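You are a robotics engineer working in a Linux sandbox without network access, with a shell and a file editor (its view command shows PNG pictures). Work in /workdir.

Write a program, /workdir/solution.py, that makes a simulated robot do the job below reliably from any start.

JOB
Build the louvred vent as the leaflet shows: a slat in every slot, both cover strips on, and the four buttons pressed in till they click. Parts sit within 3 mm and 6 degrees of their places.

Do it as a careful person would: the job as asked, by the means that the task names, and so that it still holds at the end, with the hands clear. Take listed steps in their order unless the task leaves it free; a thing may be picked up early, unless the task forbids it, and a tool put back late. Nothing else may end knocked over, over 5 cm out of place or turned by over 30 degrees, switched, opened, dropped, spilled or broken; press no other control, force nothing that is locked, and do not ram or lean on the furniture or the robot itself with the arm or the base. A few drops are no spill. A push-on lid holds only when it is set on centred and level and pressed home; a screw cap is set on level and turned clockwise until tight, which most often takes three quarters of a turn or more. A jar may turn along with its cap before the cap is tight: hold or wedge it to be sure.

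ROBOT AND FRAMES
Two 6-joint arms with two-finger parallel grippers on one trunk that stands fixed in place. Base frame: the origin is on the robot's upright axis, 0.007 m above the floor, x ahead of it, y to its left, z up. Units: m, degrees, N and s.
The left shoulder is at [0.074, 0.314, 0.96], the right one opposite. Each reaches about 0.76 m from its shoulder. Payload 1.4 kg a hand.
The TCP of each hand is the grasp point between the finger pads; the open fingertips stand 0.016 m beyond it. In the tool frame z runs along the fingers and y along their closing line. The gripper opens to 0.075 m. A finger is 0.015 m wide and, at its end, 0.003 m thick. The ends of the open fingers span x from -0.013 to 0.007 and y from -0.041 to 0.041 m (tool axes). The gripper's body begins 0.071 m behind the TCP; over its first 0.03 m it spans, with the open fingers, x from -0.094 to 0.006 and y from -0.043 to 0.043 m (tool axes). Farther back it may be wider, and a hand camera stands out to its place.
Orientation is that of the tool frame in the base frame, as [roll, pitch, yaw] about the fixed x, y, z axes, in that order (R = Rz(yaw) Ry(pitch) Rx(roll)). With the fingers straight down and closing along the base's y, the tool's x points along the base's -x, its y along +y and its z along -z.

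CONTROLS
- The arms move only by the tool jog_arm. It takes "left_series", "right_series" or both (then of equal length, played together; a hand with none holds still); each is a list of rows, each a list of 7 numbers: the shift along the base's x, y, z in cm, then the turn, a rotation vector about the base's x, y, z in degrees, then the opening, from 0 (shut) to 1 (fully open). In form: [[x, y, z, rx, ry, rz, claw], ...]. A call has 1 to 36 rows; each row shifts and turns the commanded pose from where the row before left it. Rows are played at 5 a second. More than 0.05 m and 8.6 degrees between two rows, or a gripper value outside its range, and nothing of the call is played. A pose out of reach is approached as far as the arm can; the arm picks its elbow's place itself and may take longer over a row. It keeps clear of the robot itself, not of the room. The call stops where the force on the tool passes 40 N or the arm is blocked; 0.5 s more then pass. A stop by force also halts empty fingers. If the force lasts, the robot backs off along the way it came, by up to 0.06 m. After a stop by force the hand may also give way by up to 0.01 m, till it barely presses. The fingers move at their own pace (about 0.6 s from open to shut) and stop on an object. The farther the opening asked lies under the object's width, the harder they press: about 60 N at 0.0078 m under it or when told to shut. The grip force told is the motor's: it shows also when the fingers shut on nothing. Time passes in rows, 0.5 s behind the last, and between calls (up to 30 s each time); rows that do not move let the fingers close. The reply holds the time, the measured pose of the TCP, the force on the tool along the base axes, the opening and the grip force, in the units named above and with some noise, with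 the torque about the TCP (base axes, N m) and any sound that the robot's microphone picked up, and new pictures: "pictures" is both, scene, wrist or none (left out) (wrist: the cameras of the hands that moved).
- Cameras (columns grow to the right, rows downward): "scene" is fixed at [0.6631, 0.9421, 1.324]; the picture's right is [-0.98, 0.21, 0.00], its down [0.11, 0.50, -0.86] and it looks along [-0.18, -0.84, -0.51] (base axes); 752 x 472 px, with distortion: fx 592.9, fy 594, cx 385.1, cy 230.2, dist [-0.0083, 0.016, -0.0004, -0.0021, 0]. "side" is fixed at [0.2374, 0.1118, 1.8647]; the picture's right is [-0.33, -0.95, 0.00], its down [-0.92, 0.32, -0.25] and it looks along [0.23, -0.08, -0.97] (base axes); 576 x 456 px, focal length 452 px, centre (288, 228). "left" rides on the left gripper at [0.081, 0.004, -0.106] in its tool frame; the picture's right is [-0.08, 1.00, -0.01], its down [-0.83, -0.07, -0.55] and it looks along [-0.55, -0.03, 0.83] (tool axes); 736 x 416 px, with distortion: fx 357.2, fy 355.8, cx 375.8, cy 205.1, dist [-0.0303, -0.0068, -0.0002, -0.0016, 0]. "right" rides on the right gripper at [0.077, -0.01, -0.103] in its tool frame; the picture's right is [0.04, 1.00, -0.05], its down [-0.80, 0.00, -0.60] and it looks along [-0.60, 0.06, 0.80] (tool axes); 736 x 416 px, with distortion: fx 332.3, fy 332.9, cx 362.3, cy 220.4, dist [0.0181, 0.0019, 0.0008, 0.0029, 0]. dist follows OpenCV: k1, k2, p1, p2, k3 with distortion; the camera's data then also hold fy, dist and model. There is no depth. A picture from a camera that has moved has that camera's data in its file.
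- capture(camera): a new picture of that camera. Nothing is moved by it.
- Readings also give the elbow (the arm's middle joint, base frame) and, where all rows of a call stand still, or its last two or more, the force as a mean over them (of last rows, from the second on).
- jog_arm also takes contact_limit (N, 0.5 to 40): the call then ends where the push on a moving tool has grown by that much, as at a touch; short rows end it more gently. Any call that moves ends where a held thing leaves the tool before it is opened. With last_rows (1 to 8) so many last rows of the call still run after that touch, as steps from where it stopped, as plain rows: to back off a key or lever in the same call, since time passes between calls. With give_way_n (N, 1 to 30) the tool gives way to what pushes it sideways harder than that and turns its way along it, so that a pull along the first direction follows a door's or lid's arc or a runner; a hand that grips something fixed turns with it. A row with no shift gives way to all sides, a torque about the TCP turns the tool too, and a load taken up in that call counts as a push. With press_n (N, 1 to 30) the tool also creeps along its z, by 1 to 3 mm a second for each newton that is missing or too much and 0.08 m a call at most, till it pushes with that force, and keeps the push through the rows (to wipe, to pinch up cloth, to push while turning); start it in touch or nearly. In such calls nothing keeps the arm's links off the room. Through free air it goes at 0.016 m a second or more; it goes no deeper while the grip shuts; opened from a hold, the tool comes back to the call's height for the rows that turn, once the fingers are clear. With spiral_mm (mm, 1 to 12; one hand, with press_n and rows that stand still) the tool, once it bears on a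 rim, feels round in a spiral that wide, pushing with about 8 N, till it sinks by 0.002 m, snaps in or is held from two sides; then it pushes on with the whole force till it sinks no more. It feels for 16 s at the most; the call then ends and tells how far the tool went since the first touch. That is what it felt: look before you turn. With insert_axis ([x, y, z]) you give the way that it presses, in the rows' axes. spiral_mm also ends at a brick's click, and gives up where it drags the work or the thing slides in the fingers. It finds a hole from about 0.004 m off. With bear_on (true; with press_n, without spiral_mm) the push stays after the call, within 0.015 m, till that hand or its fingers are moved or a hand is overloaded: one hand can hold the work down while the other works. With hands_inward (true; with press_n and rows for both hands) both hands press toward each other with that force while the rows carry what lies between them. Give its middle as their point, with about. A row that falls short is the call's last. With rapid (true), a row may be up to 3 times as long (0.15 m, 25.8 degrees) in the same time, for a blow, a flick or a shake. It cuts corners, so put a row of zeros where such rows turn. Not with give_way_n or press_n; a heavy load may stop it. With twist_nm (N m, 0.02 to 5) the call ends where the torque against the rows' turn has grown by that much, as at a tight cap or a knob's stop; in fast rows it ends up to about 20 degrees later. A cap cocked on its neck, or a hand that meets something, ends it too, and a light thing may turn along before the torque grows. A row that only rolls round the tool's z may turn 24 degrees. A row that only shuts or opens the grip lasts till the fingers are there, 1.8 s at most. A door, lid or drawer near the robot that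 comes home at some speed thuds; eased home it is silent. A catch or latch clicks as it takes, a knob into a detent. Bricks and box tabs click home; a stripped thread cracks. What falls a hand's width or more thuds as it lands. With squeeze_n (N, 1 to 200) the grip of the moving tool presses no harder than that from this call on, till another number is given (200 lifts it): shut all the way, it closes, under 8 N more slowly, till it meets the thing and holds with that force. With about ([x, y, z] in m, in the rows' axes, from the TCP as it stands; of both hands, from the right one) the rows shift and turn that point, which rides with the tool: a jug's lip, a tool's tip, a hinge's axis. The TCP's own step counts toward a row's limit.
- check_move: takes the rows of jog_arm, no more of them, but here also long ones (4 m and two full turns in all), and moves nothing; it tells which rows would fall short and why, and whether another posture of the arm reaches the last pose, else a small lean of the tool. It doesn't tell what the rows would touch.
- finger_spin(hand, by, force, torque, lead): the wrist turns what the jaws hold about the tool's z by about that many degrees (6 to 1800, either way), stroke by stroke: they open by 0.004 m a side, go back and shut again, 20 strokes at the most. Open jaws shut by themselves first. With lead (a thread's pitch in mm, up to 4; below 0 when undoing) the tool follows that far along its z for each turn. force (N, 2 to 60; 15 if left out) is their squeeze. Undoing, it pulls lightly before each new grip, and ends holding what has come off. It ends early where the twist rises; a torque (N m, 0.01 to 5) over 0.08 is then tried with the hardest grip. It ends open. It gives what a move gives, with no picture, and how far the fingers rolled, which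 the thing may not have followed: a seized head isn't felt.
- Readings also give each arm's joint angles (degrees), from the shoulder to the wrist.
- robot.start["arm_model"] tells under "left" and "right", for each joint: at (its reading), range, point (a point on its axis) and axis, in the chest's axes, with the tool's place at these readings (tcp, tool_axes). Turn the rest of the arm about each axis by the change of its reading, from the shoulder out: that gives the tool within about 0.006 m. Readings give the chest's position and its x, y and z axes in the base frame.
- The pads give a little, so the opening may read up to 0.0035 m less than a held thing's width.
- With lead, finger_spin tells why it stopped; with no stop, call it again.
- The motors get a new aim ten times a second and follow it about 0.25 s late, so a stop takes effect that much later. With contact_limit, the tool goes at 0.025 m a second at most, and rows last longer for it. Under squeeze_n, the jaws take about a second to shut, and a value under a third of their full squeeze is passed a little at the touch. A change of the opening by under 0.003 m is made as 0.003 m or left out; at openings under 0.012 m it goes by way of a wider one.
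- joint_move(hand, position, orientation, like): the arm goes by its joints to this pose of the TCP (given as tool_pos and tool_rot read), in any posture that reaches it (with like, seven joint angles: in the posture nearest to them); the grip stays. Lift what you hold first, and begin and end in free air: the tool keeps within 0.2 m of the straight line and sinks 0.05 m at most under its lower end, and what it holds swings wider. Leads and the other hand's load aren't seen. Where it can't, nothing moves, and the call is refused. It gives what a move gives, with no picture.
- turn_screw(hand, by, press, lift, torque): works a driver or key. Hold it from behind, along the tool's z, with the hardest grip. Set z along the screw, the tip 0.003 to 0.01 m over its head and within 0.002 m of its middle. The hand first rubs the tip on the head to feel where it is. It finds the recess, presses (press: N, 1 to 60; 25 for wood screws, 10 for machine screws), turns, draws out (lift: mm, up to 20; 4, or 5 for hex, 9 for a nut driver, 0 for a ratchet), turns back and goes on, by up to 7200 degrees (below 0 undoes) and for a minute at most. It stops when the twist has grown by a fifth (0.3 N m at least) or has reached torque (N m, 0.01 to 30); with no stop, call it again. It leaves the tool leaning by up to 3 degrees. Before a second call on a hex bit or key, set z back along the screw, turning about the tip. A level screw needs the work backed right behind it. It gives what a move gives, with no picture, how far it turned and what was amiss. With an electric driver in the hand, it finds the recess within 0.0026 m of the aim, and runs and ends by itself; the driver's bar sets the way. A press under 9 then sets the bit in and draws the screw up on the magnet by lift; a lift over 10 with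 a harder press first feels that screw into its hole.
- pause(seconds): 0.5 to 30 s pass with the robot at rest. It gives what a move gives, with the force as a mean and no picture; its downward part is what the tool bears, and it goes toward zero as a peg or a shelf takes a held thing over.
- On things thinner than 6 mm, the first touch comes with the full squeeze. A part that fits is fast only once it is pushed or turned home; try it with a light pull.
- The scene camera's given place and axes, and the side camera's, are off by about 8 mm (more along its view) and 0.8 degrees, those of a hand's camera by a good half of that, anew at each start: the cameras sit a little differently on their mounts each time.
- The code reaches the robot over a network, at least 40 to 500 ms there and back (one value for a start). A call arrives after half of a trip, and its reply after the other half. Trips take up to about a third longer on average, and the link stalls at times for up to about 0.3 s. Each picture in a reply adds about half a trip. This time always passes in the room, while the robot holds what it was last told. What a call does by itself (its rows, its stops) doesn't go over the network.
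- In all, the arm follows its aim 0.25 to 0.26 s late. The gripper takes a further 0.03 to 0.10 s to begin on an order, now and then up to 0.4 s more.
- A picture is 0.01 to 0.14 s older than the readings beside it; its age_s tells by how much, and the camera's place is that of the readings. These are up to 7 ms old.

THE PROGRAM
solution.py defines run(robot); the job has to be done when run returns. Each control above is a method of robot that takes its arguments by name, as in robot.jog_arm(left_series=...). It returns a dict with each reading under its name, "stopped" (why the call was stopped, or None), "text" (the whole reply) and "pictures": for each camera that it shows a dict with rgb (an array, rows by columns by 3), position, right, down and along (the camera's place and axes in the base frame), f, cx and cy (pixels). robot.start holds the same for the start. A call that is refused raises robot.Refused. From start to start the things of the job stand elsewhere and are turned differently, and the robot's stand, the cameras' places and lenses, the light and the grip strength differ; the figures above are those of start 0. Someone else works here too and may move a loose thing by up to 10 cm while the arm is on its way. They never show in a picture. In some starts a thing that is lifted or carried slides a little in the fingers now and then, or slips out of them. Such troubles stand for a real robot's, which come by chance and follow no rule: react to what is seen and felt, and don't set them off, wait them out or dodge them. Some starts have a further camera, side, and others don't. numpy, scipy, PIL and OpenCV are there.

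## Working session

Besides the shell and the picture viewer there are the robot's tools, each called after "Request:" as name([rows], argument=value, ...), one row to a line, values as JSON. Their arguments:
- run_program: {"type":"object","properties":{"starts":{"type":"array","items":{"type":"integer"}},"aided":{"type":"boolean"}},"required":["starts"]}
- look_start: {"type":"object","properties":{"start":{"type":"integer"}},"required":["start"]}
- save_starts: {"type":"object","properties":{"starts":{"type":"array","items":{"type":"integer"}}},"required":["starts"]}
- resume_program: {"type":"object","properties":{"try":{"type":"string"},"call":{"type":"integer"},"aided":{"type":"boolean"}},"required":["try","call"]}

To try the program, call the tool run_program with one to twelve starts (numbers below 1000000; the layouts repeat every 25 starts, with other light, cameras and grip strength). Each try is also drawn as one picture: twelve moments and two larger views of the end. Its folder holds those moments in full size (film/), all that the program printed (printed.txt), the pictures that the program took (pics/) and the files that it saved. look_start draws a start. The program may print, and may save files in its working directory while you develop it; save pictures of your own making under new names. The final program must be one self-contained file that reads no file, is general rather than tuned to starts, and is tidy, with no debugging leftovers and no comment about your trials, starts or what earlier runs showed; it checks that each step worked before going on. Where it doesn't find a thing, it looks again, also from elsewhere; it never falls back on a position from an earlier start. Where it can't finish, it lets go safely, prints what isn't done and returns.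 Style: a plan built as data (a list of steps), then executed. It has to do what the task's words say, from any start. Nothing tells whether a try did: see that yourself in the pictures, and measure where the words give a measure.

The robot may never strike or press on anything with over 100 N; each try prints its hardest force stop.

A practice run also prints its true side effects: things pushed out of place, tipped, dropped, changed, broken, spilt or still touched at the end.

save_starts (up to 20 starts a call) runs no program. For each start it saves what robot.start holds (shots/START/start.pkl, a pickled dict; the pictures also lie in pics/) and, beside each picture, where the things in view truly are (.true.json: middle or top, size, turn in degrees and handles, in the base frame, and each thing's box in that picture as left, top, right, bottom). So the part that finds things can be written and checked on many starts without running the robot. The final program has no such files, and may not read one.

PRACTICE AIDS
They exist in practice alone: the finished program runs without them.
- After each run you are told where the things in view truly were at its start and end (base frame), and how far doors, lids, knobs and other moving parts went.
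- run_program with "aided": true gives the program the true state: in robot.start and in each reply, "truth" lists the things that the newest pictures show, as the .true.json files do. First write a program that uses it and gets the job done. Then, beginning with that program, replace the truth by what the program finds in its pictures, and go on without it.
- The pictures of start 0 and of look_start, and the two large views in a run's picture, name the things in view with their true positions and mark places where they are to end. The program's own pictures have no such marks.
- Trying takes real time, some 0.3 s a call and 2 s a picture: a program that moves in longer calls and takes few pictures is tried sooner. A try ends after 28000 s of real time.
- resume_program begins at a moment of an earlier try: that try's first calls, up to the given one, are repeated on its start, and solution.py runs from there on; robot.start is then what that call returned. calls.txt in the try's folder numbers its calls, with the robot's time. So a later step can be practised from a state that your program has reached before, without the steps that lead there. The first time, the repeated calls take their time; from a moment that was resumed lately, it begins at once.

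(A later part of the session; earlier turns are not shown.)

View /tmp/sides.png

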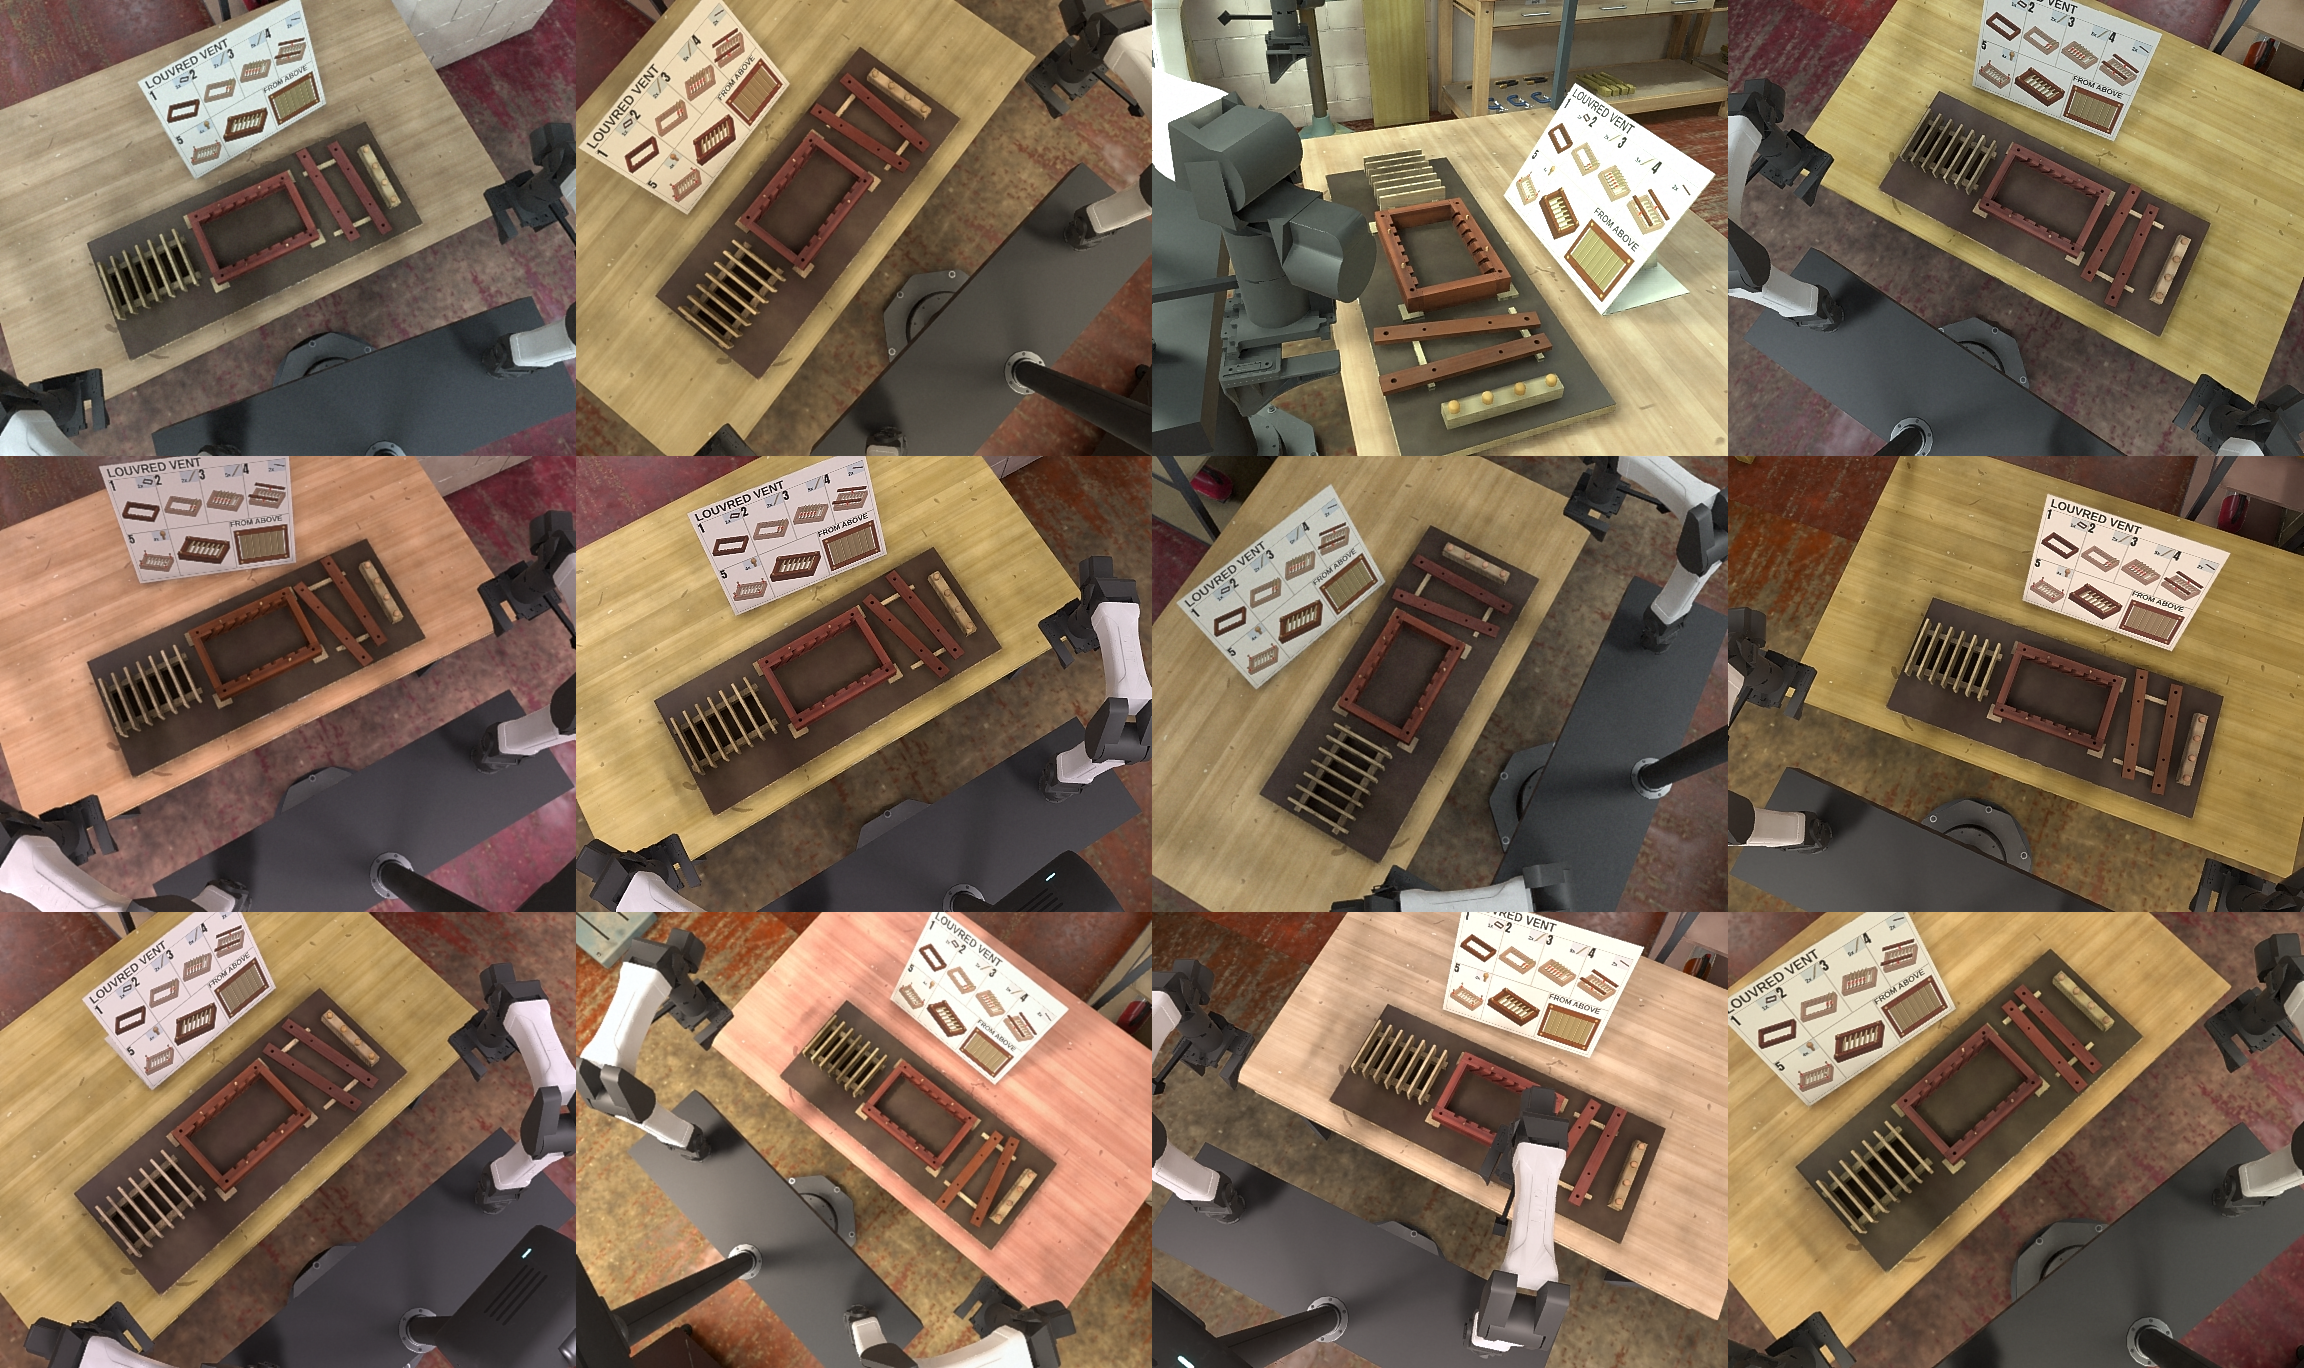

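View /tmp/scenes.png

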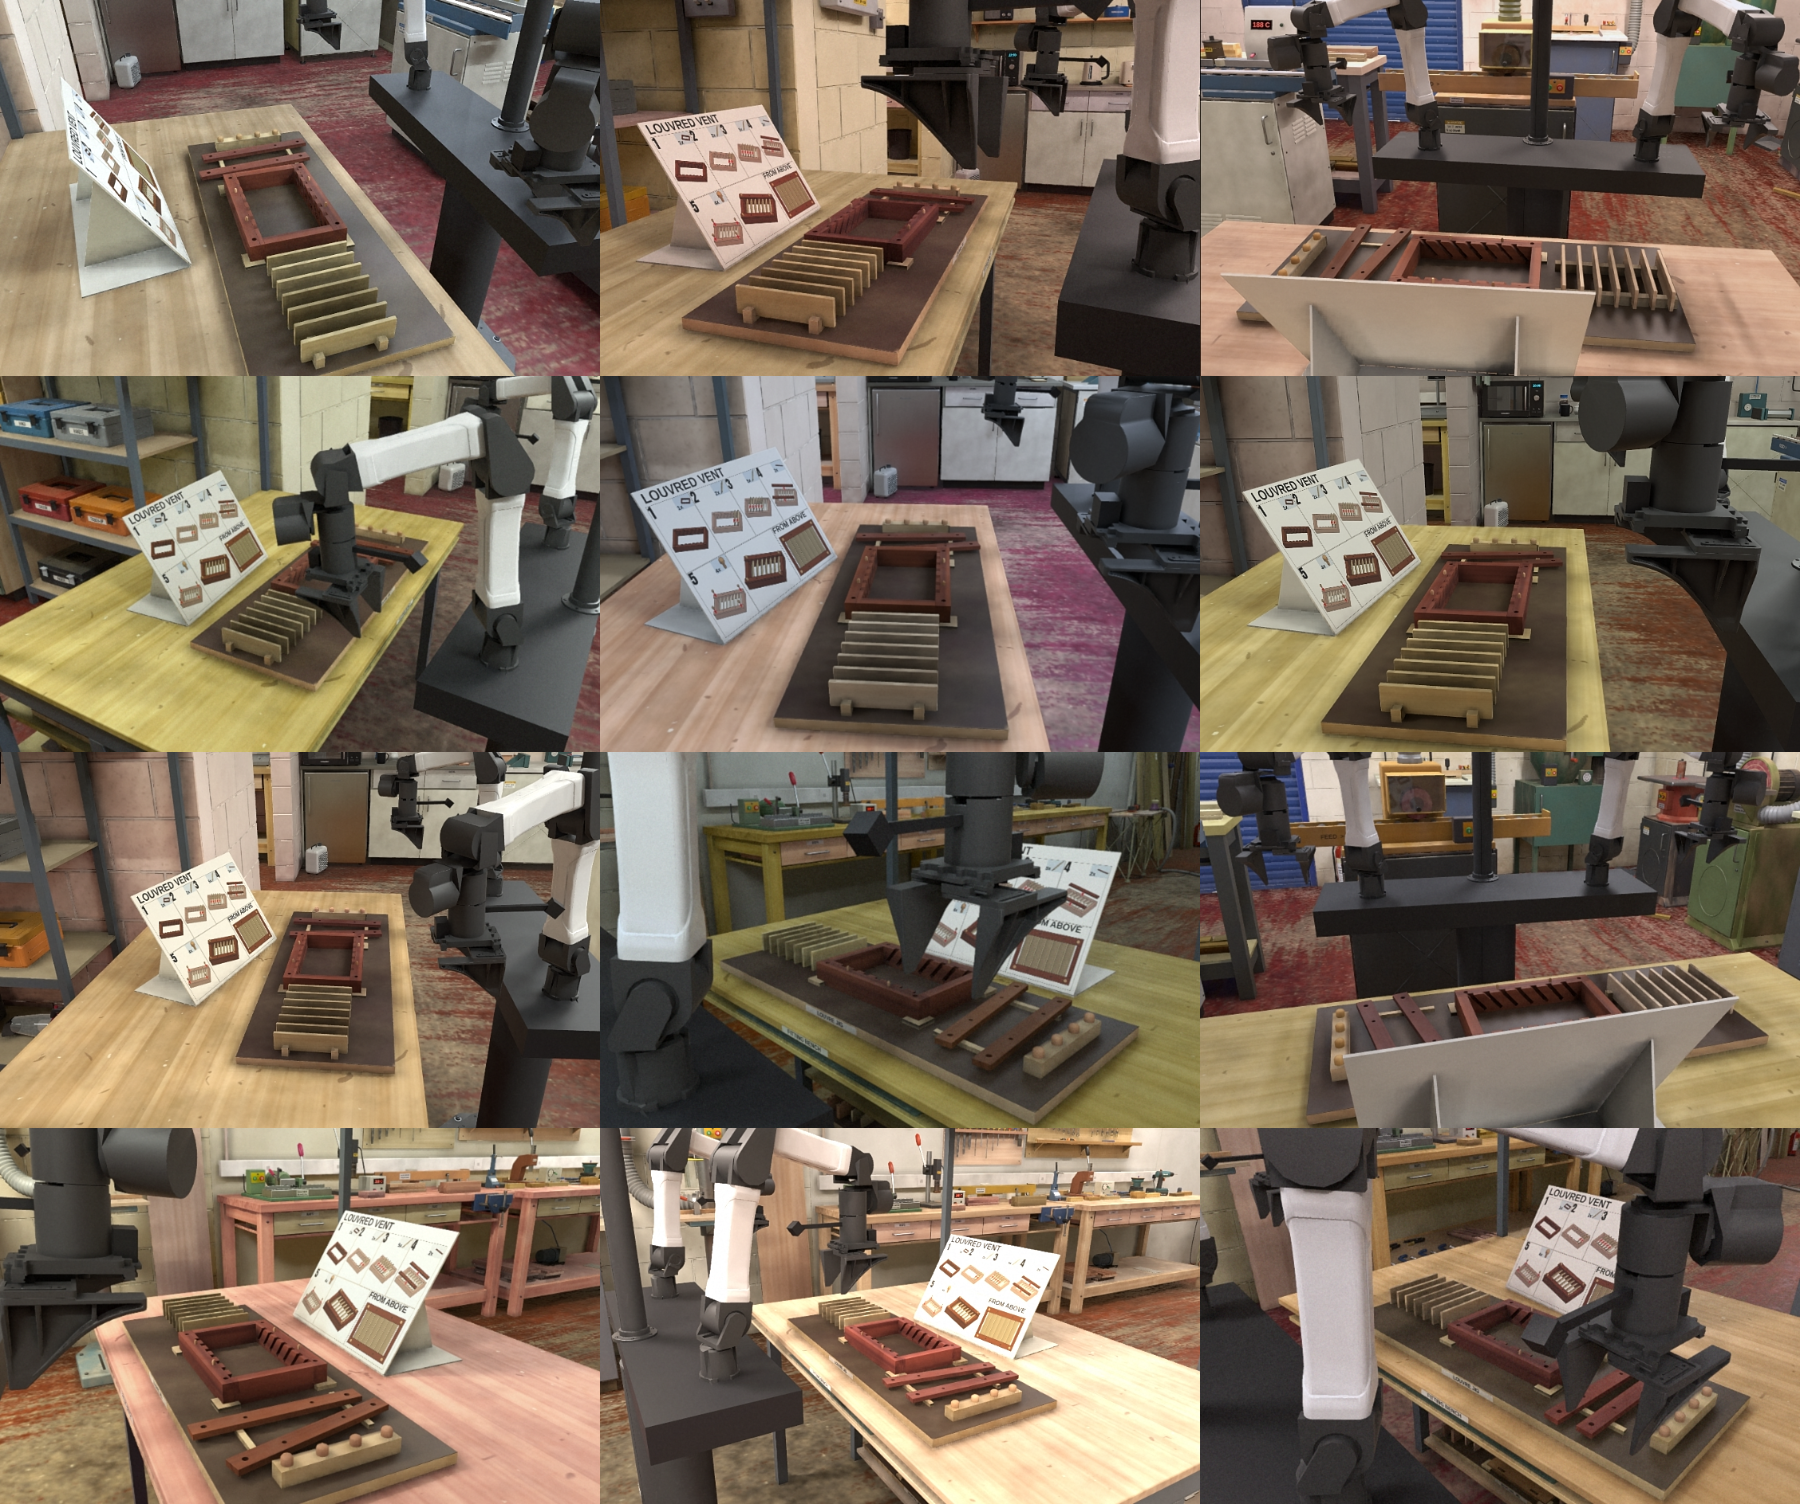

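Request:
save_starts(starts=[12,13,14,15,16,17,18,19,20,21,22,23,24])

```text
shots/12: start.pkl, pics/000_scene.true.json, pics/000_right.true.json, pics/000_left.true.json, pics/000_side.true.json
shots/13: start.pkl, pics/000_scene.true.json, pics/000_right.true.json, pics/000_left.true.json, pics/000_side.true.json
shots/14: start.pkl, pics/000_scene.true.json, pics/000_right.true.json, pics/000_left.true.json, pics/000_side.true.json
shots/15: start.pkl, pics/000_scene.true.json, pics/000_right.true.json, pics/000_left.true.json, pics/000_side.true.json
shots/16: start.pkl, pics/000_scene.true.json, pics/000_right.true.json, pics/000_left.true.json, pics/000_side.true.json
shots/17: start.pkl, pics/000_scene.true.json, pics/000_right.true.json, pics/000_left.true.json, pics/000_side.true.json
shots/18: start.pkl, pics/000_scene.true.json, pics/000_right.true.json, pics/000_left.true.json, pics/000_side.true.json
shots/19: start.pkl, pics/000_scene.true.json, pics/000_right.true.json, pics/000_left.true.json, pics/000_side.true.json
shots/20: start.pkl, pics/000_scene.true.json, pics/000_right.true.json, pics/000_left.true.json, pics/000_side.true.json
shots/21: start.pkl, pics/000_scene.true.json, pics/000_right.true.json, pics/000_left.true.json, pics/000_side.true.json
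shots/22: start.pkl, pics/000_scene.true.json, pics/000_right.true.json, pics/000_left.true.json, pics/000_side.true.json
shots/23: start.pkl, pics/000_scene.true.json, pics/000_right.true.json, pics/000_left.true.json, pics/000_side.true.json
shots/24: start.pkl, pics/000_scene.true.json, pics/000_right.true.json, pics/000_left.true.json, pics/000_side.true.json
```

```bash
cd /workdir; ls; cat > /tmp/s2.py <<'E'
import json,glob,pickle,numpy as np,cv2
from PIL import Image
for s in range(25):
    st=pickle.load(open(f'shots/{s}/start.pkl','rb'))
    t={}
    allt=[]
    for f in glob.glob(f'shots/{s}/pics/*.true.json'):
        tt=json.load(open(f))['things']
        if len(tt)>len(allt): allt=tt
    t=allt
    sl=[x for x in t if 'slat' in x['name']]
    print('S',s,'side' in st['pictures'],st['left_tool_pos'],st['right_tool_pos'],'slats',len(sl),sl[0]['centre'],sl[-1]['centre'],sl[0]['yaw'])
    print('     ',[(x['name'],x['centre'],x['yaw']) for x in t if 'slat' not in x['name'] and 'button' not in x['name']])
E
python3 /tmp/s2.py
```

```text
pics
runs
shots
start0
S 0 True [0.2205, 0.5094, 0.9745] [0.29, -0.4134, 0.9732] slats 7 [0.496, 0.471, 0.77] [0.517, 0.28, 0.77] 96.0
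      [('cover strip', [0.562, -0.108, 0.756], -170.0), ('cover strip', [0.554, -0.192, 0.756], -170.0)]
S 1 True [0.2357, 0.4865, 1.0246] [0.282, -0.4377, 0.9815] slats 7 [0.519, 0.424, 0.778] [0.541, 0.233, 0.778] 97.0
      [('cover strip', [0.583, -0.149, 0.764], -170.0), ('cover strip', [0.584, -0.238, 0.764], -178.0)]
S 2 True [0.279, 0.4376, 0.9834] [0.2415, -0.4886, 0.9849] slats 7 [0.535, 0.285, 0.782] [0.542, 0.093, 0.782] 92.0
      [('cover strip', [0.529, -0.289, 0.768], 173.0), ('cover strip', [0.523, -0.363, 0.768], -177.0)]
S 3 True [0.2398, 0.4893, 0.9832] [0.2789, -0.4374, 0.9846] slats 7 [0.538, 0.421, 0.782] [0.553, 0.23, 0.782] 95.0
      [('cover strip', [0.589, -0.136, 0.768], -178.0), ('cover strip', [0.567, -0.207, 0.768], -174.0)]
S 4 True [0.2509, 0.4746, 0.9785] [0.2709, -0.4501, 0.9772] slats 7 [0.565, 0.384, 0.775] [0.559, 0.192, 0.775] 88.0
      [('cover strip', [0.514, -0.187, 0.761], -168.0), ('cover strip', [0.545, -0.266, 0.761], -177.0)]
S 5 True [0.2628, 0.466, 0.9842] [0.2628, -0.4639, 0.9841] slats 7 [0.565, 0.356, 0.78] [0.565, 0.164, 0.78] 90.0
      [('cover strip', [0.542, -0.225, 0.766], -167.0), ('cover strip', [0.566, -0.294, 0.766], -173.0)]
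S 6 True [0.2496, 0.4766, 0.9835] [0.2708, -0.4485, 0.9839] slats 7 [0.565, 0.389, 0.781] [0.558, 0.197, 0.781] 88.0
      [('cover strip', [0.535, -0.179, 0.767], -175.0), ('cover strip', [0.533, -0.267, 0.767], 176.0)]
S 7 True [0.2734, 0.4492, 0.9808] [0.2497, -0.4786, 0.9807] slats 7 [0.545, 0.312, 0.777] [0.556, 0.12, 0.777] 93.0
      [('cover strip', [0.583, -0.263, 0.763], -168.0), ('cover strip', [0.579, -0.348, 0.763], -171.0)]
S 8 True [0.2551, 0.4707, 0.9721] [0.2671, -0.4554, 0.9711] slats 7 [0.53, 0.374, 0.768] [0.543, 0.183, 0.768] 94.0
      [('cover strip', [0.549, -0.209, 0.754], -164.0), ('cover strip', [0.569, -0.283, 0.754], -166.0)]
S 9 True [0.2676, 0.4526, 1.022] [0.2518, -0.4709, 0.9809] slats 7 [0.526, 0.328, 0.78] [0.545, 0.137, 0.78] 95.0
      [('cover strip', [0.552, -0.258, 0.766], -176.0), ('cover strip', [0.58, -0.331, 0.766], -162.0)]
S 10 True [0.2868, 0.4222, 0.9754] [0.3284, -0.2199, 0.9774] slats 7 [0.563, 0.245, 0.773] [0.558, 0.053, 0.773] 89.0
      [('cover strip', [0.541, -0.323, 0.759], 170.0), ('cover strip', [0.55, -0.399, 0.759], 175.0), ('louvre frame', [0.553, -0.129, 0.771], -91.0), ('louvre jig board', [0.543, -0.129, 0.747], -91.0)]
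S 11 True [0.2667, 0.4622, 0.9773] [0.2581, -0.4663, 0.9768] slats 7 [0.544, 0.342, 0.773] [0.563, 0.151, 0.773] 96.0
      [('cover strip', [0.573, -0.238, 0.759], -178.0), ('cover strip', [0.588, -0.29, 0.759], 4.0)]
S 12 True [0.2447, 0.4843, 0.9807] [0.2777, -0.4435, 1.0101] slats 7 [0.558, 0.41, 0.777] [0.569, 0.218, 0.777] 93.0
      [('cover strip', [0.567, -0.167, 0.763], 2.0), ('cover strip', [0.575, -0.229, 0.763], -176.0)]
S 13 True [0.2526, 0.48, 0.9854] [0.2686, -0.4481, 1.0059] slats 7 [0.565, 0.386, 0.782] [0.557, 0.194, 0.782] 88.0
      [('cover strip', [0.547, -0.181, 0.768], -171.0), ('cover strip', [0.524, -0.264, 0.768], 180.0)]
S 14 True [0.2674, 0.4547, 0.9836] [0.2542, -0.4711, 0.9836] slats 7 [0.562, 0.331, 0.78] [0.556, 0.139, 0.78] 88.0
      [('cover strip', [0.541, -0.232, 0.766], 165.0), ('cover strip', [0.521, -0.325, 0.766], 7.0)]
S 15 True [0.275, 0.4485, 1.028] [0.2515, -0.4806, 0.9852] slats 7 [0.572, 0.312, 0.781] [0.57, 0.12, 0.781] 89.0
      [('cover strip', [0.538, -0.26, 0.767], -170.0), ('cover strip', [0.55, -0.353, 0.767], -176.0)]
S 16 True [0.2687, 0.4587, 0.9767] [0.2567, -0.4703, 0.9767] slats 7 [0.563, 0.336, 0.773] [0.557, 0.144, 0.773] 88.0
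      [('cover strip', [0.537, -0.228, 0.759], -170.0), ('cover strip', [0.521, -0.298, 0.759], -177.0)]
S 17 True [0.2423, 0.4874, 0.9835] [0.2767, -0.4395, 0.9807] slats 7 [0.558, 0.414, 0.779] [0.561, 0.222, 0.779] -89.0
      [('cover strip', [0.542, -0.179, 0.765], 173.0), ('cover strip', [0.559, -0.244, 0.765], 168.0)]
S 18 True [0.2748, 0.4463, 0.9901] [0.2492, -0.4816, 0.9905] slats 7 [0.53, 0.305, 0.787] [0.538, 0.113, 0.787] 92.0
      [('cover strip', [0.541, -0.289, 0.773], -11.0), ('cover strip', [0.519, -0.341, 0.773], 173.0)]
S 19 True [0.2593, 0.4664, 0.9728] [0.3037, -0.1375, 0.974] slats 7 [0.582, 0.362, 0.769] [0.57, 0.171, 0.769] 86.0
      [('cover strip', [0.528, -0.203, 0.755], 180.0), ('cover strip', [0.512, -0.265, 0.755], 6.0), ('louvre frame', [0.559, -0.011, 0.768], -94.0), ('louvre jig board', [0.549, -0.01, 0.744], -94.0)]
S 20 True [0.2468, 0.4779, 0.9916] [0.2744, -0.4489, 0.9901] slats 7 [0.539, 0.398, 0.787] [0.56, 0.207, 0.787] 96.0
      [('cover strip', [0.586, -0.19, 0.773], -178.0), ('cover strip', [0.594, -0.264, 0.773], 174.0)]
S 21 True [0.2669, 0.4603, 0.9721] [0.3004, -0.1448, 1.0232] slats 7 [0.583, 0.339, 0.769] [0.572, 0.147, 0.769] 87.0
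      [('cover strip', [0.539, -0.225, 0.755], 174.0), ('cover strip', [0.548, -0.295, 0.755], 0.0), ('louvre frame', [0.561, -0.035, 0.767], -93.0), ('louvre jig board', [0.551, -0.034, 0.743], -93.0)]
S 22 True [0.2902, 0.4244, 0.9835] [0.3107, -0.2437, 0.9843] slats 7 [0.544, 0.249, 0.78] [0.542, 0.057, 0.78] 89.0
      [('cover strip', [0.52, -0.335, 0.766], -5.0), ('cover strip', [0.526, -0.417, 0.763], -168.0), ('louvre frame', [0.54, -0.125, 0.778], -91.0), ('louvre jig board', [0.53, -0.124, 0.754], -91.0)]
S 23 True [0.2825, 0.4362, 0.9849] [0.2403, -0.4925, 0.9842] slats 7 [0.568, 0.279, 0.781] [0.562, 0.088, 0.781] 88.0
      [('cover strip', [0.558, -0.276, 0.767], -179.0), ('cover strip', [0.552, -0.346, 0.767], -170.0)]
S 24 True [0.2514, 0.478, 1.027] [0.2708, -0.449, 0.9749] slats 7 [0.508, 0.386, 0.771] [0.53, 0.196, 0.771] 97.0
      [('cover strip', [0.558, -0.179, 0.757], 176.0), ('cover strip', [0.554, -0.278, 0.757], -164.0)]
```

```bash
cd /workdir; mkdir -p dev; cat > solution.py <<'E'
import numpy as np, pickle
from scipy.spatial.transform import Rotation as Rot
DOWN=Rot.from_euler('xyz',[180,0,180],degrees=True)
def run(robot):
    st={'r':robot.start}
    log=[]
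    def pose(h):
        r=st['r']; return np.array(r[h+'_tool_pos']),Rot.from_euler('xyz',r[h+'_tool_rot'],degrees=True)
    def go(h,p,R,claw=1.0,pic='wrist'):
        p0,R0=pose(h)
        d=np.array(p)-p0; w=(R*R0.inv()).as_rotvec(degrees=True)
        n=int(max(1,np.ceil(np.linalg.norm(d)/0.03),np.ceil(np.linalg.norm(w)/6)))
        rows=[list(d/n*100)+list(w/n)+[claw]]*n+[[0]*6+[claw]]*2
        r=robot.jog_arm(**{h+'_series':rows},pictures=pic)
        st['r']=r; log.append(r)
        p1,R1=pose(h)
        print(h,'want',np.round(p,4),'err',np.round((p1-p)*1000,1),np.round((R1*R.inv()).as_rotvec(degrees=True),2),r['stopped'],r[h+'_ft_force'],r[h+'_joint angles'],r['time_s'])
        return r
    tr=robot.start['truth']
    print(tr)
    sl=np.mean([t['centre'] for t in tr if 'slat' in t['name']],0)
    yaw=[t['yaw'] for t in tr if 'slat' in t['name']][0]%180-90
    Rb=Rot.from_euler('z',yaw,degrees=True)
    def B(x,y,z): return sl+Rb.apply([x,y,z])
    def O(yaw=0,pitch=0,roll=0): return Rb*Rot.from_euler('xyz',[roll,pitch,yaw],degrees=True)*DOWN
    go('left',B(-0.08,0,0.2),O())
    go('left',B(0.0,0,0.12),O())
    go('left',B(0.0,0.016,0.06),O())
    go('left',B(-0.05,-0.28,0.18),O())
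    go('left',B(0.0,-0.28,0.15),O(0,25))
    go('left',B(0.03,-0.28,0.08),O())
    go('left',B(0.03,-0.28,0.08),O(0,0,-30))
    go('left',B(0.03,-0.28,0.08),O(0,0,30))
    go('left',B(0.05,-0.28,0.16),O(0,-35))
    r=go('left',B(0.0,-0.28,0.2),O(0,-25),pic='both')
    print(r['text'])
    print({k:v for k,v in r.items() if k not in('pictures','text')})
    go('left',B(-0.2,0.1,0.2),O())
    go('right',B(-0.05,-0.55,0.2),O())
    go('right',B(0.0,-0.63,0.07),O())
    go('right',B(0.0,-0.5,0.1),O())
    go('right',B(0.0,-0.28,0.15),O())
    go('right',B(0.06,-0.28,0.08),O(90))
    go('right',B(-0.09,-0.28,0.08),O(90))
    go('right',B(-0.09,-0.28,0.08),O(0))
    go('right',B(-0.09,-0.28,0.08),O(-90))
    go('right',B(0.06,-0.28,0.08),O(-90),pic='both')
    pickle.dump(log,open('log.pkl','wb'))
E
```

```text
(no output)
```

Request:
run_program(starts=[5], aided=true)

```text
start 5: the program ran to its end; ended at 31 s after 20 calls; force stops 0; side effects: none; picture: runs/004_start5/film.png
truly, at the start (base frame, m): louvre slat middle [0.565, 0.356, 0.78], turned 90.0 degrees; louvre slat middle [0.565, 0.324, 0.78], turned 90.0 degrees; louvre slat middle [0.565, 0.292, 0.78], turned 90.0 degrees; louvre slat middle [0.565, 0.26, 0.78], turned 90.0 degrees; louvre slat middle [0.565, 0.228, 0.78], turned 90.0 degrees; louvre slat middle [0.565, 0.196, 0.78], turned 90.0 degrees; louvre slat middle [0.565, 0.164, 0.78], turned 90.0 degrees; cover strip middle [0.542, -0.225, 0.766], turned -167.0 degrees; cover strip middle [0.566, -0.294, 0.766], turned -173.0 degrees; beech button middle [0.48, -0.37, 0.772], turned -174.0 degrees; beech button middle [0.53, -0.37, 0.772], turned -72.0 degrees; beech button middle [0.58, -0.37, 0.772], turned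 54.0 degrees; beech button middle [0.63, -0.37, 0.772], turned 19.0 degrees
truly, at the end (base frame, m): louvre slat middle [0.565, 0.356, 0.78], turned 90.0 degrees; louvre slat middle [0.565, 0.324, 0.78], turned 90.0 degrees; louvre slat middle [0.565, 0.292, 0.78], turned 90.0 degrees; louvre slat middle [0.565, 0.26, 0.78], turned 90.0 degrees; louvre slat middle [0.565, 0.228, 0.78], turned 90.0 degrees; louvre slat middle [0.565, 0.196, 0.78], turned 90.0 degrees; louvre slat middle [0.565, 0.164, 0.78], turned 90.0 degrees; cover strip middle [0.542, -0.225, 0.766], turned -167.0 degrees; cover strip middle [0.566, -0.294, 0.766], turned -173.0 degrees; beech button middle [0.48, -0.37, 0.772], turned -174.0 degrees; beech button middle [0.53, -0.37, 0.772], turned -72.0 degrees; beech button middle [0.58, -0.37, 0.772], turned 54.0 degrees; beech button middle [0.63, -0.37, 0.772], turned 19.0 degrees; louvre frame middle [0.565, -0.018, 0.778], turned -90.0 degrees; louvre jig board middle [0.555, -0.018, 0.754], turned -90.0 degrees; louvre leaflet middle [0.884, -0.11, 0.866], turned -97.0 degrees
0.53, -0.37, 0.772], 'size': [0.016, 0.016, 0.033], 'yaw': -72.0, 'tilt': 0, 'foot_top_z': [0.756, 0.789]}, {'name': 'beech button', 'centre': [0.58, -0.37, 0.772], 'size': [0.016, 0.016, 0.033], 'yaw': 54.0, 'tilt': 0, 'foot_top_z': [0.756, 0.789]}, {'name': 'beech button', 'centre': [0.63, -0.37, 0.772], 'size': [0.016, 0.016, 0.033], 'yaw': 19.0, 'tilt': 0, 'foot_top_z': [0.756, 0.789]}, {'name': 'louvre frame', 'centre': [0.565, -0.018, 0.778], 'size': [0.276, 0.19, 0.05], 'yaw': -90.0, 'tilt': 0, 'foot_top_z': [0.753, 0.803]}, {'name': 'louvre jig board', 'centre': [0.555, -0.018, 0.754], 'size': [0.8, 0.32, 0.043], 'yaw': -90.0, 'tilt': 0, 'foot_top_z':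 [0.733, 0.776]}, {'name': 'green t-shirt', 'centre': [0.715, -0.018, 0.696], 'corners': [[0.888, -0.389, 0.696], [0.888, 0.354, 0.696], [0.348, 0.231, 0.696], [0.348, -0.267, 0.696]], 'top_z': 0.701, 'own_corners': [[0.348, -0.267, 0.696], [0.348, 0.231, 0.696], [0.897, 0.344, 0.695], [0.898, -0.38, 0.695]], 'lies_open': 1.0, 'neck': [1.028, -0.018, 0.696]}]}
left want [0.365 0.36  0.98 ] err [3.3 0.9 1.8] [ 0.4 -0.5  0.4] None [0.9, -0.2, -0.1] [-9.7, 18.4, 0.0, 82.7, 78.4, 90.3, -9.3] 15.9
right want [ 0.515 -0.29   0.98 ] err [-69.8 -49.   -1. ] [-0.5 -0.4  0.1] None [-2.8, 0.4, -0.5] [-5.0, 37.9, 0.0, 54.2, 87.5, 90.4, -5.1] 18.5
right want [ 0.565 -0.37   0.85 ] err [-62.5  17.4  65. ] [-0.3 -0.4 -0.2] None [1.1, -0.5, 1.6] [-6.1, 56.7, 0.0, 35.5, 87.4, 90.3, -5.9] 20.2
right want [ 0.565 -0.24   0.88 ] err [-55.5 -99.8  31.5] [-0.2 -0.8 -0.1] None [-1.2, -0.3, -0.3] [-4.6, 58.7, 0.0, 32.4, 88.1, 90.2, -4.5] 21.1
right want [ 0.565 -0.02   0.93 ] err [ -52.  -299.3  -19.7] [-0.2 -1.   0.1] None [-2.4, 1.0, -0.8] [-2.2, 59.5, 0.0, 31.1, 88.4, 90.1, -2.2] 22.0
right want [ 0.625 -0.02   0.86 ] err [-106.8 -279.    47.3] [  1.15  -1.34 -84.3 ] None [5.2, -0.5, 1.2] [0.6, 60.7, 0.0, 29.4, 88.3, 90.1, -5.1] 23.1
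right want [ 0.475 -0.02   0.86 ] err [ -0.8 -20.    1. ] [-0.02 -0.4  -5.7 ] None [0.9, 0.4, 0.8] [36.0, 71.0, 0.0, 20.1, 88.6, 90.3, -48.3] 26.9
right want [ 0.475 -0.02   0.86 ] err [ -5.5 -19.9  -4.5] [-0.27 -0.35 76.1 ] None [0.5, 0.8, -0.4] [35.9, 70.6, 0.0, 22.3, 86.9, 90.2, -40.3] 28.2
right want [ 0.475 -0.02   0.86 ] err [ -4.3 -18.4   0.5] [ -1.81  -1.27 160.28] None [2.0, 2.2, -0.6] [35.6, 71.9, 0.0, 18.3, 88.3, 90.3, -34.8] 29.5
right want [ 0.625 -0.02   0.86 ] err [-155.8  -20.9   -6.1] [ -1.13  -0.63 157.59] None [3.5, 2.4, -0.2] [35.2, 71.0, 0.0, 21.7, 86.4, 90.3, -32.3] 30.5
```

```bash
cd /workdir/runs/004_start5; ls . pics film; cat calls.txt | cut -c1-250; cut -c1-1500 printed.txt
```

```text
.:
calls.txt
film
film.png
log.pkl
pics
printed.txt
solution.py

film:
00_0s.png
01_5s.png
02_5s.png
03_10s.png
04_13s.png
05_13s.png
06_18s.png
07_18s.png
08_27s.png
09_30s.png
10_30s.png
11_31s.png

pics:
000_left.json
000_left.png
000_right.json
000_right.png
000_scene.json
000_scene.png
000_side.json
000_side.png
001_left.json
001_left.png
002_left.json
002_left.png
003_left.json
003_left.png
005_left.json
005_left.png
006_left.json
006_left.png
007_left.json
007_left.png
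008_left.json
008_left.png
009_left.json
009_left.png
011_left.json
011_left.png
012_left.json
012_left.png
012_scene.json
012_scene.png
013_left.json
013_left.png
014_right.json
014_right.png
016_right.json
016_right.png
017_right.json
017_right.png
018_right.json
018_right.png
019_right.json
019_right.png
020_right.json
020_right.png
022_right.json
022_right.png
023_right.json
023_right.png
024_right.json
024_right.png
024_scene.json
024_scene.png
1 2.6 s jog_arm
2 3.7 s jog_arm
3 5.2 s jog_arm
4 6.4 s jog_arm
5 7.5 s jog_arm
6 8.5 s jog_arm
7 9.5 s jog_arm
8 10.4 s jog_arm
9 11.8 s jog_arm
10 12.8 s jog_arm
11 15.9 s jog_arm
12 18.5 s jog_arm
13 20.2 s jog_arm
14 21.1 s jog_arm
15 22.0 s jog_arm
16 23.1 s jog_arm
17 26.9 s jog_arm
18 28.2 s jog_arm
19 29.5 s jog_arm
20 30.5 s jog_arm
[{'name': 'louvre slat', 'centre': [0.565, 0.356, 0.78], 'size': [0.007, 0.149, 0.042], 'yaw': 90.0, 'tilt': 0, 'foot_top_z': [0.759, 0.801]}, {'name': 'louvre slat', 'centre': [0.565, 0.324, 0.78], 'size': [0.007, 0.149, 0.042], 'yaw': 90.0, 'tilt': 0, 'foot_top_z': [0.759, 0.801]}, {'name': 'louvre slat', 'centre': [0.565, 0.292, 0.78], 'size': [0.007, 0.149, 0.042], 'yaw': 90.0, 'tilt': 0, 'foot_top_z': [0.759, 0.801]}, {'name': 'louvre slat', 'centre': [0.565, 0.26, 0.78], 'size': [0.007, 0.149, 0.042], 'yaw': 90.0, 'tilt': 0, 'foot_top_z': [0.759, 0.801]}, {'name': 'louvre slat', 'centre': [0.565, 0.228, 0.78], 'size': [0.007, 0.149, 0.042], 'yaw': 90.0, 'tilt': 0, 'foot_top_z': [0.759, 0.801]}, {'name': 'louvre slat', 'centre': [0.565, 0.196, 0.78], 'size': [0.007, 0.149, 0.042], 'yaw': 90.0, 'tilt': 0, 'foot_top_z': [0.759, 0.801]}, {'name': 'louvre slat', 'centre': [0.565, 0.164, 0.78], 'size': [0.007, 0.149, 0.042], 'yaw': 90.0, 'tilt': 0, 'foot_top_z': [0.759, 0.801]}, {'name':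 'cover strip', 'centre': [0.542, -0.225, 0.766], 'size': [0.276, 0.03, 0.01], 'yaw': -167.0, 'tilt': 0, 'foot_top_z': [0.761, 0.771]}, {'name': 'cover strip', 'centre': [0.566, -0.294, 0.766], 'size': [0.276, 0.03, 0.01], 'yaw': -173.0, 'tilt': 0, 'foot_top_z': [0.761, 0.771]}, {'name': 'beech button', 'centre': [0.48, -0.37, 0.772], 'size': [0.016, 0.016, 0.033], 'yaw': -174.0, 'tilt': 0, 'foot_top_z': [0.756, 0.789]}, {'name': 'beech button', 'centre': [0.53, -0.37, 0.772], 'size': [0.016, 
left want [0.485 0.26  0.98 ] err [-39.1  35.9  -0.7] [-0.1 -0.5 -0.1] None [4.9, 0.3, 2.2] [0.5, 37.5, 0.0, 54.7, 87.3, 89.9, 0.4] 2.6
left want [0.565 0.26  0.9  ] err [-97.6  29.1  63.5] [-0.1 -0.7 -0.1] None [-1.9, 0.7, -1.0] [1.4, 43.6, 0.0, 48.0, 87.7, 90.0, 1.3] 3.7
left want [0.565 0.276 0.84 ] err [-46.    7.9  60.1] [-0.1 -1.4 -0.1] None [-1.3, 0.6, 0.0] [1.8, 61.1, 0.0, 30.5, 87.1, 90.0, 1.7] 5.2
left want [ 0.515 -0.02   0.96 ] err [ 1.000e-01  2.744e+02 -6.100e+01] [ 0.  -1.   0.1] None [6.6, -0.3, 0.8] [5.3, 60.3, 0.0, 32.1, 86.6, 90.1, 5.3] 6.4
left want [ 0.565 -0.02   0.93 ] err [-52.4 272.1 -31. ] [  0.04 -25.5    0.2 ] None [8.5, -0.9, 0.9] [5.5, 60.1, 0.0, 32.6, 86.7, 90.0, 5.7] 7.5
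left want [ 0.595 -0.02   0.86 ] err [-78.9 262.1  40.4] [-0.2 -1.4  0.2] None [-6.8, 0.8, -1.8] [6.6, 61.1, 0.0, 30.3, 87.2, 90.0, 6.8] 8.5
left want [ 0.595 -0.02   0.86 ] err [-79.4 255.5  39.6] [29.4  -1.34  0.46] None [-7.4, 1.3, -0.4] [7.2, 61.2, 0.0, 30.2, 87.1, 89.6, 7.3] 9.5
left want [ 0.595 -0.02   0.86 ] err [-76.4 245.7  35.4] [-30.4   -1.83  -0.6 ] None [2.9, 0.2, 0.2] [8.4, 62.4, 0.0, 28.9, 86.8, 89.9, 8.3] 10.4
left want [ 0.615 -0.02   0.94 ] err [-73.9 184.2 -31.4] [-0.41 24.5   0.04] None [-2.2, -0.2, 0.7] [15.2, 67.0, 0.0, 16.0, 86.7, 92.4, 15.2] 11.8
left want [ 0.565 -0.02   0.98 ] err [-26.7 168.7 -70.2] [-0.11 13.8   0.07] None [0.1, 0.1, -0.9] [17.1, 67.7, 0.0, 14.3, 87.4, 93.2, 16.9] 12.8
time_s: 12.8
left_tool_pos: [0.5383, 0.1487, 0.9098]
left_tool_rot: [-179.9, 11.2, -179.9]
left_ft_force: [0.1, 0.1, -0.9]
left_torque: [0.03, 0.0, -0.01]
left_finger_gap: 0.0751
left_gripper_force: 0.1
left_joint angles: [17.1, 67.7, 0.0, 14.3, 87.4, 93.2, 16.9]
left_elbow: [0.3119, 0.2219, 1.0601]
left hand out of reach, approached as far as the arm can: row 1 (row 1: joint 4 at its end (1 is at the shoulder); short by 0.011 m and 0.0 degrees)
right_tool_pos: [0.2628, -0.4639, 0.9841]
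right_tool_rot: [-178.8, -0.3, 179.9]
right_ft_force: [0.4, -0.5, 0.5]
right_torque: [0.01, 0.04, -0.04]
right_finger_gap: 0.0751
right_gripper_force: 0.1
right_joint angles: [-32.9, 4.9, 0.0, 98.6, 76.1, 91.2, -32.9]
right_elbow: [0.0959, -0.3231, 1.2229]
left joints allow a turn about the tool's z of: [140.0, -100.0]
chest position: [-0.0, 0.0003, 0.9599]
chest axes: [[1.0, 0.0, 0.0], [0.0, 1.0, 0.0], [0.0, 0.0, 1.0]]
{'stopped': None, 'time_s': 12.8, 'left_tool_pos': [0.5383, 0.1487, 0.9098], 'left_tool_rot': [-179.9, 11.2, -179.9], 'left_ft_force': [0.1, 0.1, -0.9], 'left_torque': [0.03, 0.0, -0.01], 'left_finger_gap': 0.0751, 'left_gripper_force': 0.1, 'left_joint angles': [17.1, 67.7, 0.0, 14.3, 87.4, 93.2, 16.9], 'left_elbow': [0.3119, 0.2219, 1.0601], 'left hand out of reach, approached as far as the arm can': 'row 1 (row 1: joint 4 at its end (1 is at the shoulder); short by 0.011 m and 0.0 degrees)', 'right_tool_pos': [0.2628, -0.4639, 0.9841], 'right_tool_rot': [-178.8, -0.3, 179.9], 'right_ft_force': [0.4, -0.5, 0.5], 'right_torque': [0.01, 0.04, -0.04], 'right_finger_gap': 0.0751, 'right_gripper_force': 0.1, 'right_joint angles': [-32.9, 4.9, 0.0, 98.6, 76.1, 91.2, -32.9], 'right_elbow': [0.0959, -0.3231, 1.2229], "left joints allow a turn about the tool's z of": [140.0, -100.0], 'chest position': [-0.0, 0.0003, 0.9599], 'chest axes': [[1.0, 0.0, 0.0], [0.0, 1.0, 0.0], [0.0, 0.0, 1.0]], 'truth': [{'name': 'louvre slat', 'centre': [0.565, 0.356, 0.78], 'size': [0.007, 0.149, 0.042], 'yaw': 90.0, 'tilt': 0, 'foot_top_z': [0.759, 0.801]}, {'name': 'louvre slat', 'centre': [0.565, 0.324, 0.78], 'size': [0.007, 0.149, 0.042], 'yaw': 90.0, 'tilt': 0, 'foot_top_z': [0.759, 0.801]}, {'name': 'louvre slat', 'centre': [0.565, 0.292, 0.78], 'size': [0.007, 0.149, 0.042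], 'yaw': 90.0, 'tilt': 0, 'foot_top_z': [0.759, 0.801]}, {'name': 'louvre slat', 'centre': [0.565, 0.26, 0.78], 'size': [0
left want [0.365 0.36  0.98 ] err [3.3 0.9 1.8] [ 0.4 -0.5  0.4] None [0.9, -0.2, -0.1] [-9.7, 18.4, 0.0, 82.7, 78.4, 90.3, -9.3] 15.9
right want [ 0.515 -0.29   0.98 ] err [-69.8 -49.   -1. ] [-0.5 -0.4  0.1] None [-2.8, 0.4, -0.5] [-5.0, 37.9, 0.0, 54.2, 87.5, 90.4, -5.1] 18.5
right want [ 0.565 -0.37   0.85 ] err [-62.5  17.4  65. ] [-0.3 -0.4 -0.2] None [1.1, -0.5, 1.6] [-6.1, 56.7, 0.0, 35.5, 87.4, 90.3, -5.9] 20.2
right want [ 0.565 -0.24   0.88 ] err [-55.5 -99.8  31.5] [-0.2 -0.8 -0.1] None [-1.2, -0.3, -0.3] [-4.6, 58.7, 0.0, 32.4, 88.1, 90.2, -4.5] 21.1
right want [ 0.565 -0.02   0.93 ] err [ -52.  -299.3  -19.7] [-0.2 -1.   0.1] None [-2.4, 1.0, -0.8] [-2.2, 59.5, 0.0, 31.1, 88.4, 90.1, -2.2] 22.0
right want [ 0.625 -0.02   0.86 ] err [-106.8 -279.    47.3] [  1.15  -1.34 -84.3 ] None [5.2, -0.5, 1.2] [0.6, 60.7, 0.0, 29.4, 88.3, 90.1, -5.1] 23.1
right want [ 0.475 -0.02   0.86 ] err [ -0.8 -20.    1. ] [-0.02 -0.4  -5.7 ] None [0.9, 0.4, 0.8] [36.0, 71.0, 0.0, 20.1, 88.6, 90.3, -48.3] 26.9
right want [ 0.475 -0.02   0.86 ] err [ -5.5 -19.9  -4.5] [-0.27 -0.35 76.1 ] None [0.5, 0.8, -0.4] [35.9, 70.6, 0.0, 22.3, 86.9, 90.2, -40.3] 28.2
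right want [ 0.475 -0.02   0.86 ] err [ -4.3 -18.4   0.5] [ -1.81  -1.27 160.28] None [2.0, 2.2, -0.6] [35.6, 71.9, 0.0, 18.3, 88.3, 90.3, -34.8] 29.5
right want [ 0.625 -0.02   0.86 ] err [-155.8  -20.9   -6.1] [ -1.13  -0.63 157.59] None [3.5, 2.4, -0.2] [35.2, 71.0, 0.0, 21.7, 86.4, 90.3, -32.3] 30.5
```

View /workdir/runs/004_start5/film.png

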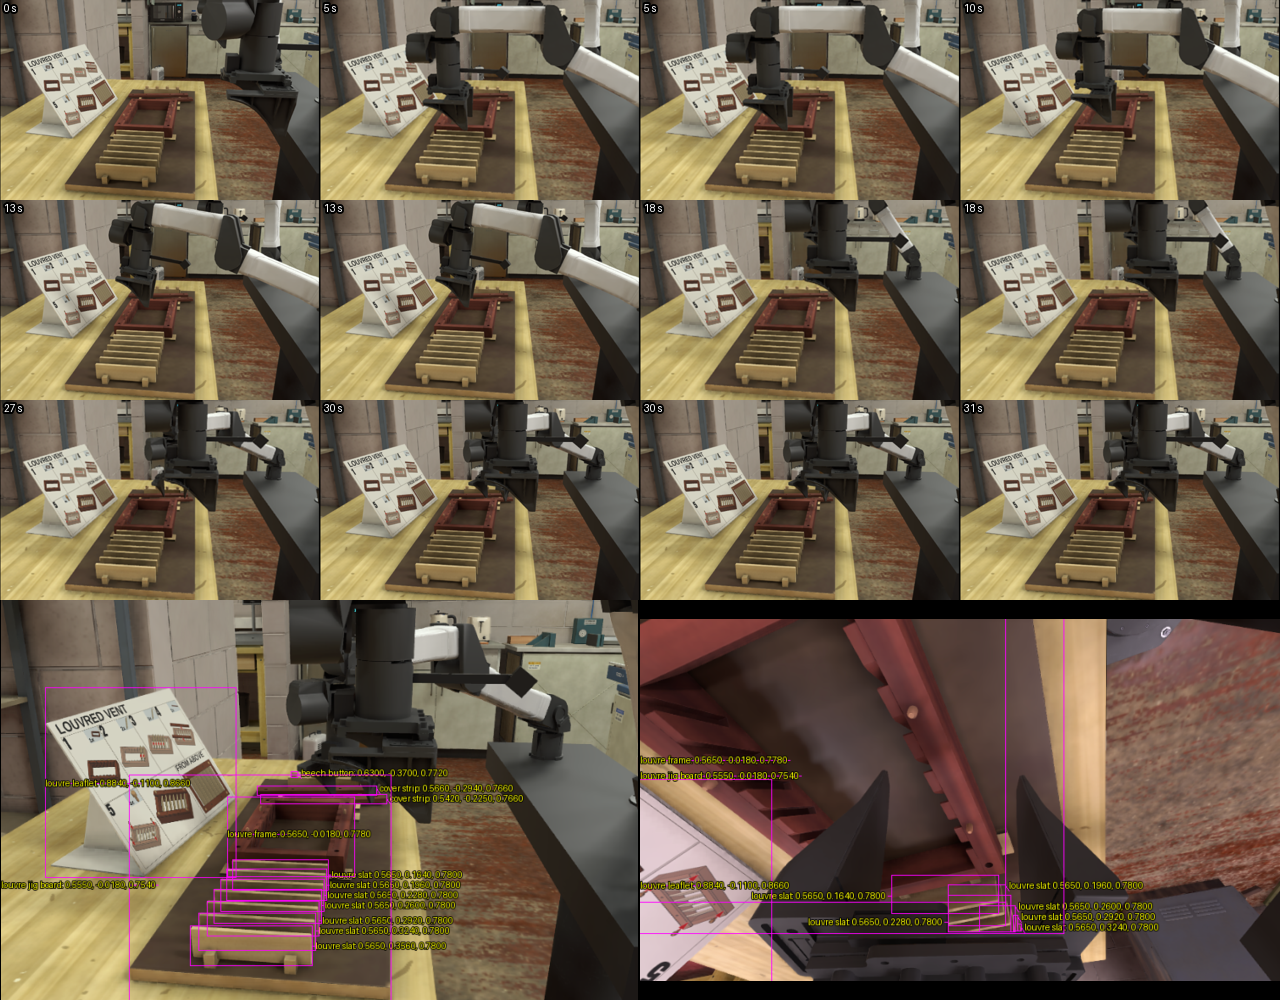

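```bash
cd /workdir; cat > dev/mont.py <<'E'
import sys,numpy as np
from PIL import Image
def mont(files,out,cols=2,scale=1.0):
    ims=[Image.open(f).convert('RGB') if isinstance(f,str) else Image.fromarray(f) for f in files]
    w=int(max(i.width for i in ims)*scale);h=int(max(i.height for i in ims)*scale)
    rows=(len(ims)+cols-1)//cols
    M=Image.new('RGB',(w*cols,h*rows))
    for k,i in enumerate(ims):
        M.paste(i.resize((int(i.width*scale),int(i.height*scale)),Image.LANCZOS),((k%cols)*w,(k//cols)*h))
    M.save(out)
if __name__=='__main__':
    mont(sys.argv[4:],sys.argv[1],int(sys.argv[2]),float(sys.argv[3]))
E
cd runs/004_start5/pics; python3 /workdir/dev/mont.py /tmp/m.png 2 1 003_left.png 012_left.png 016_right.png 022_right.png
```

```text
(no output)
```

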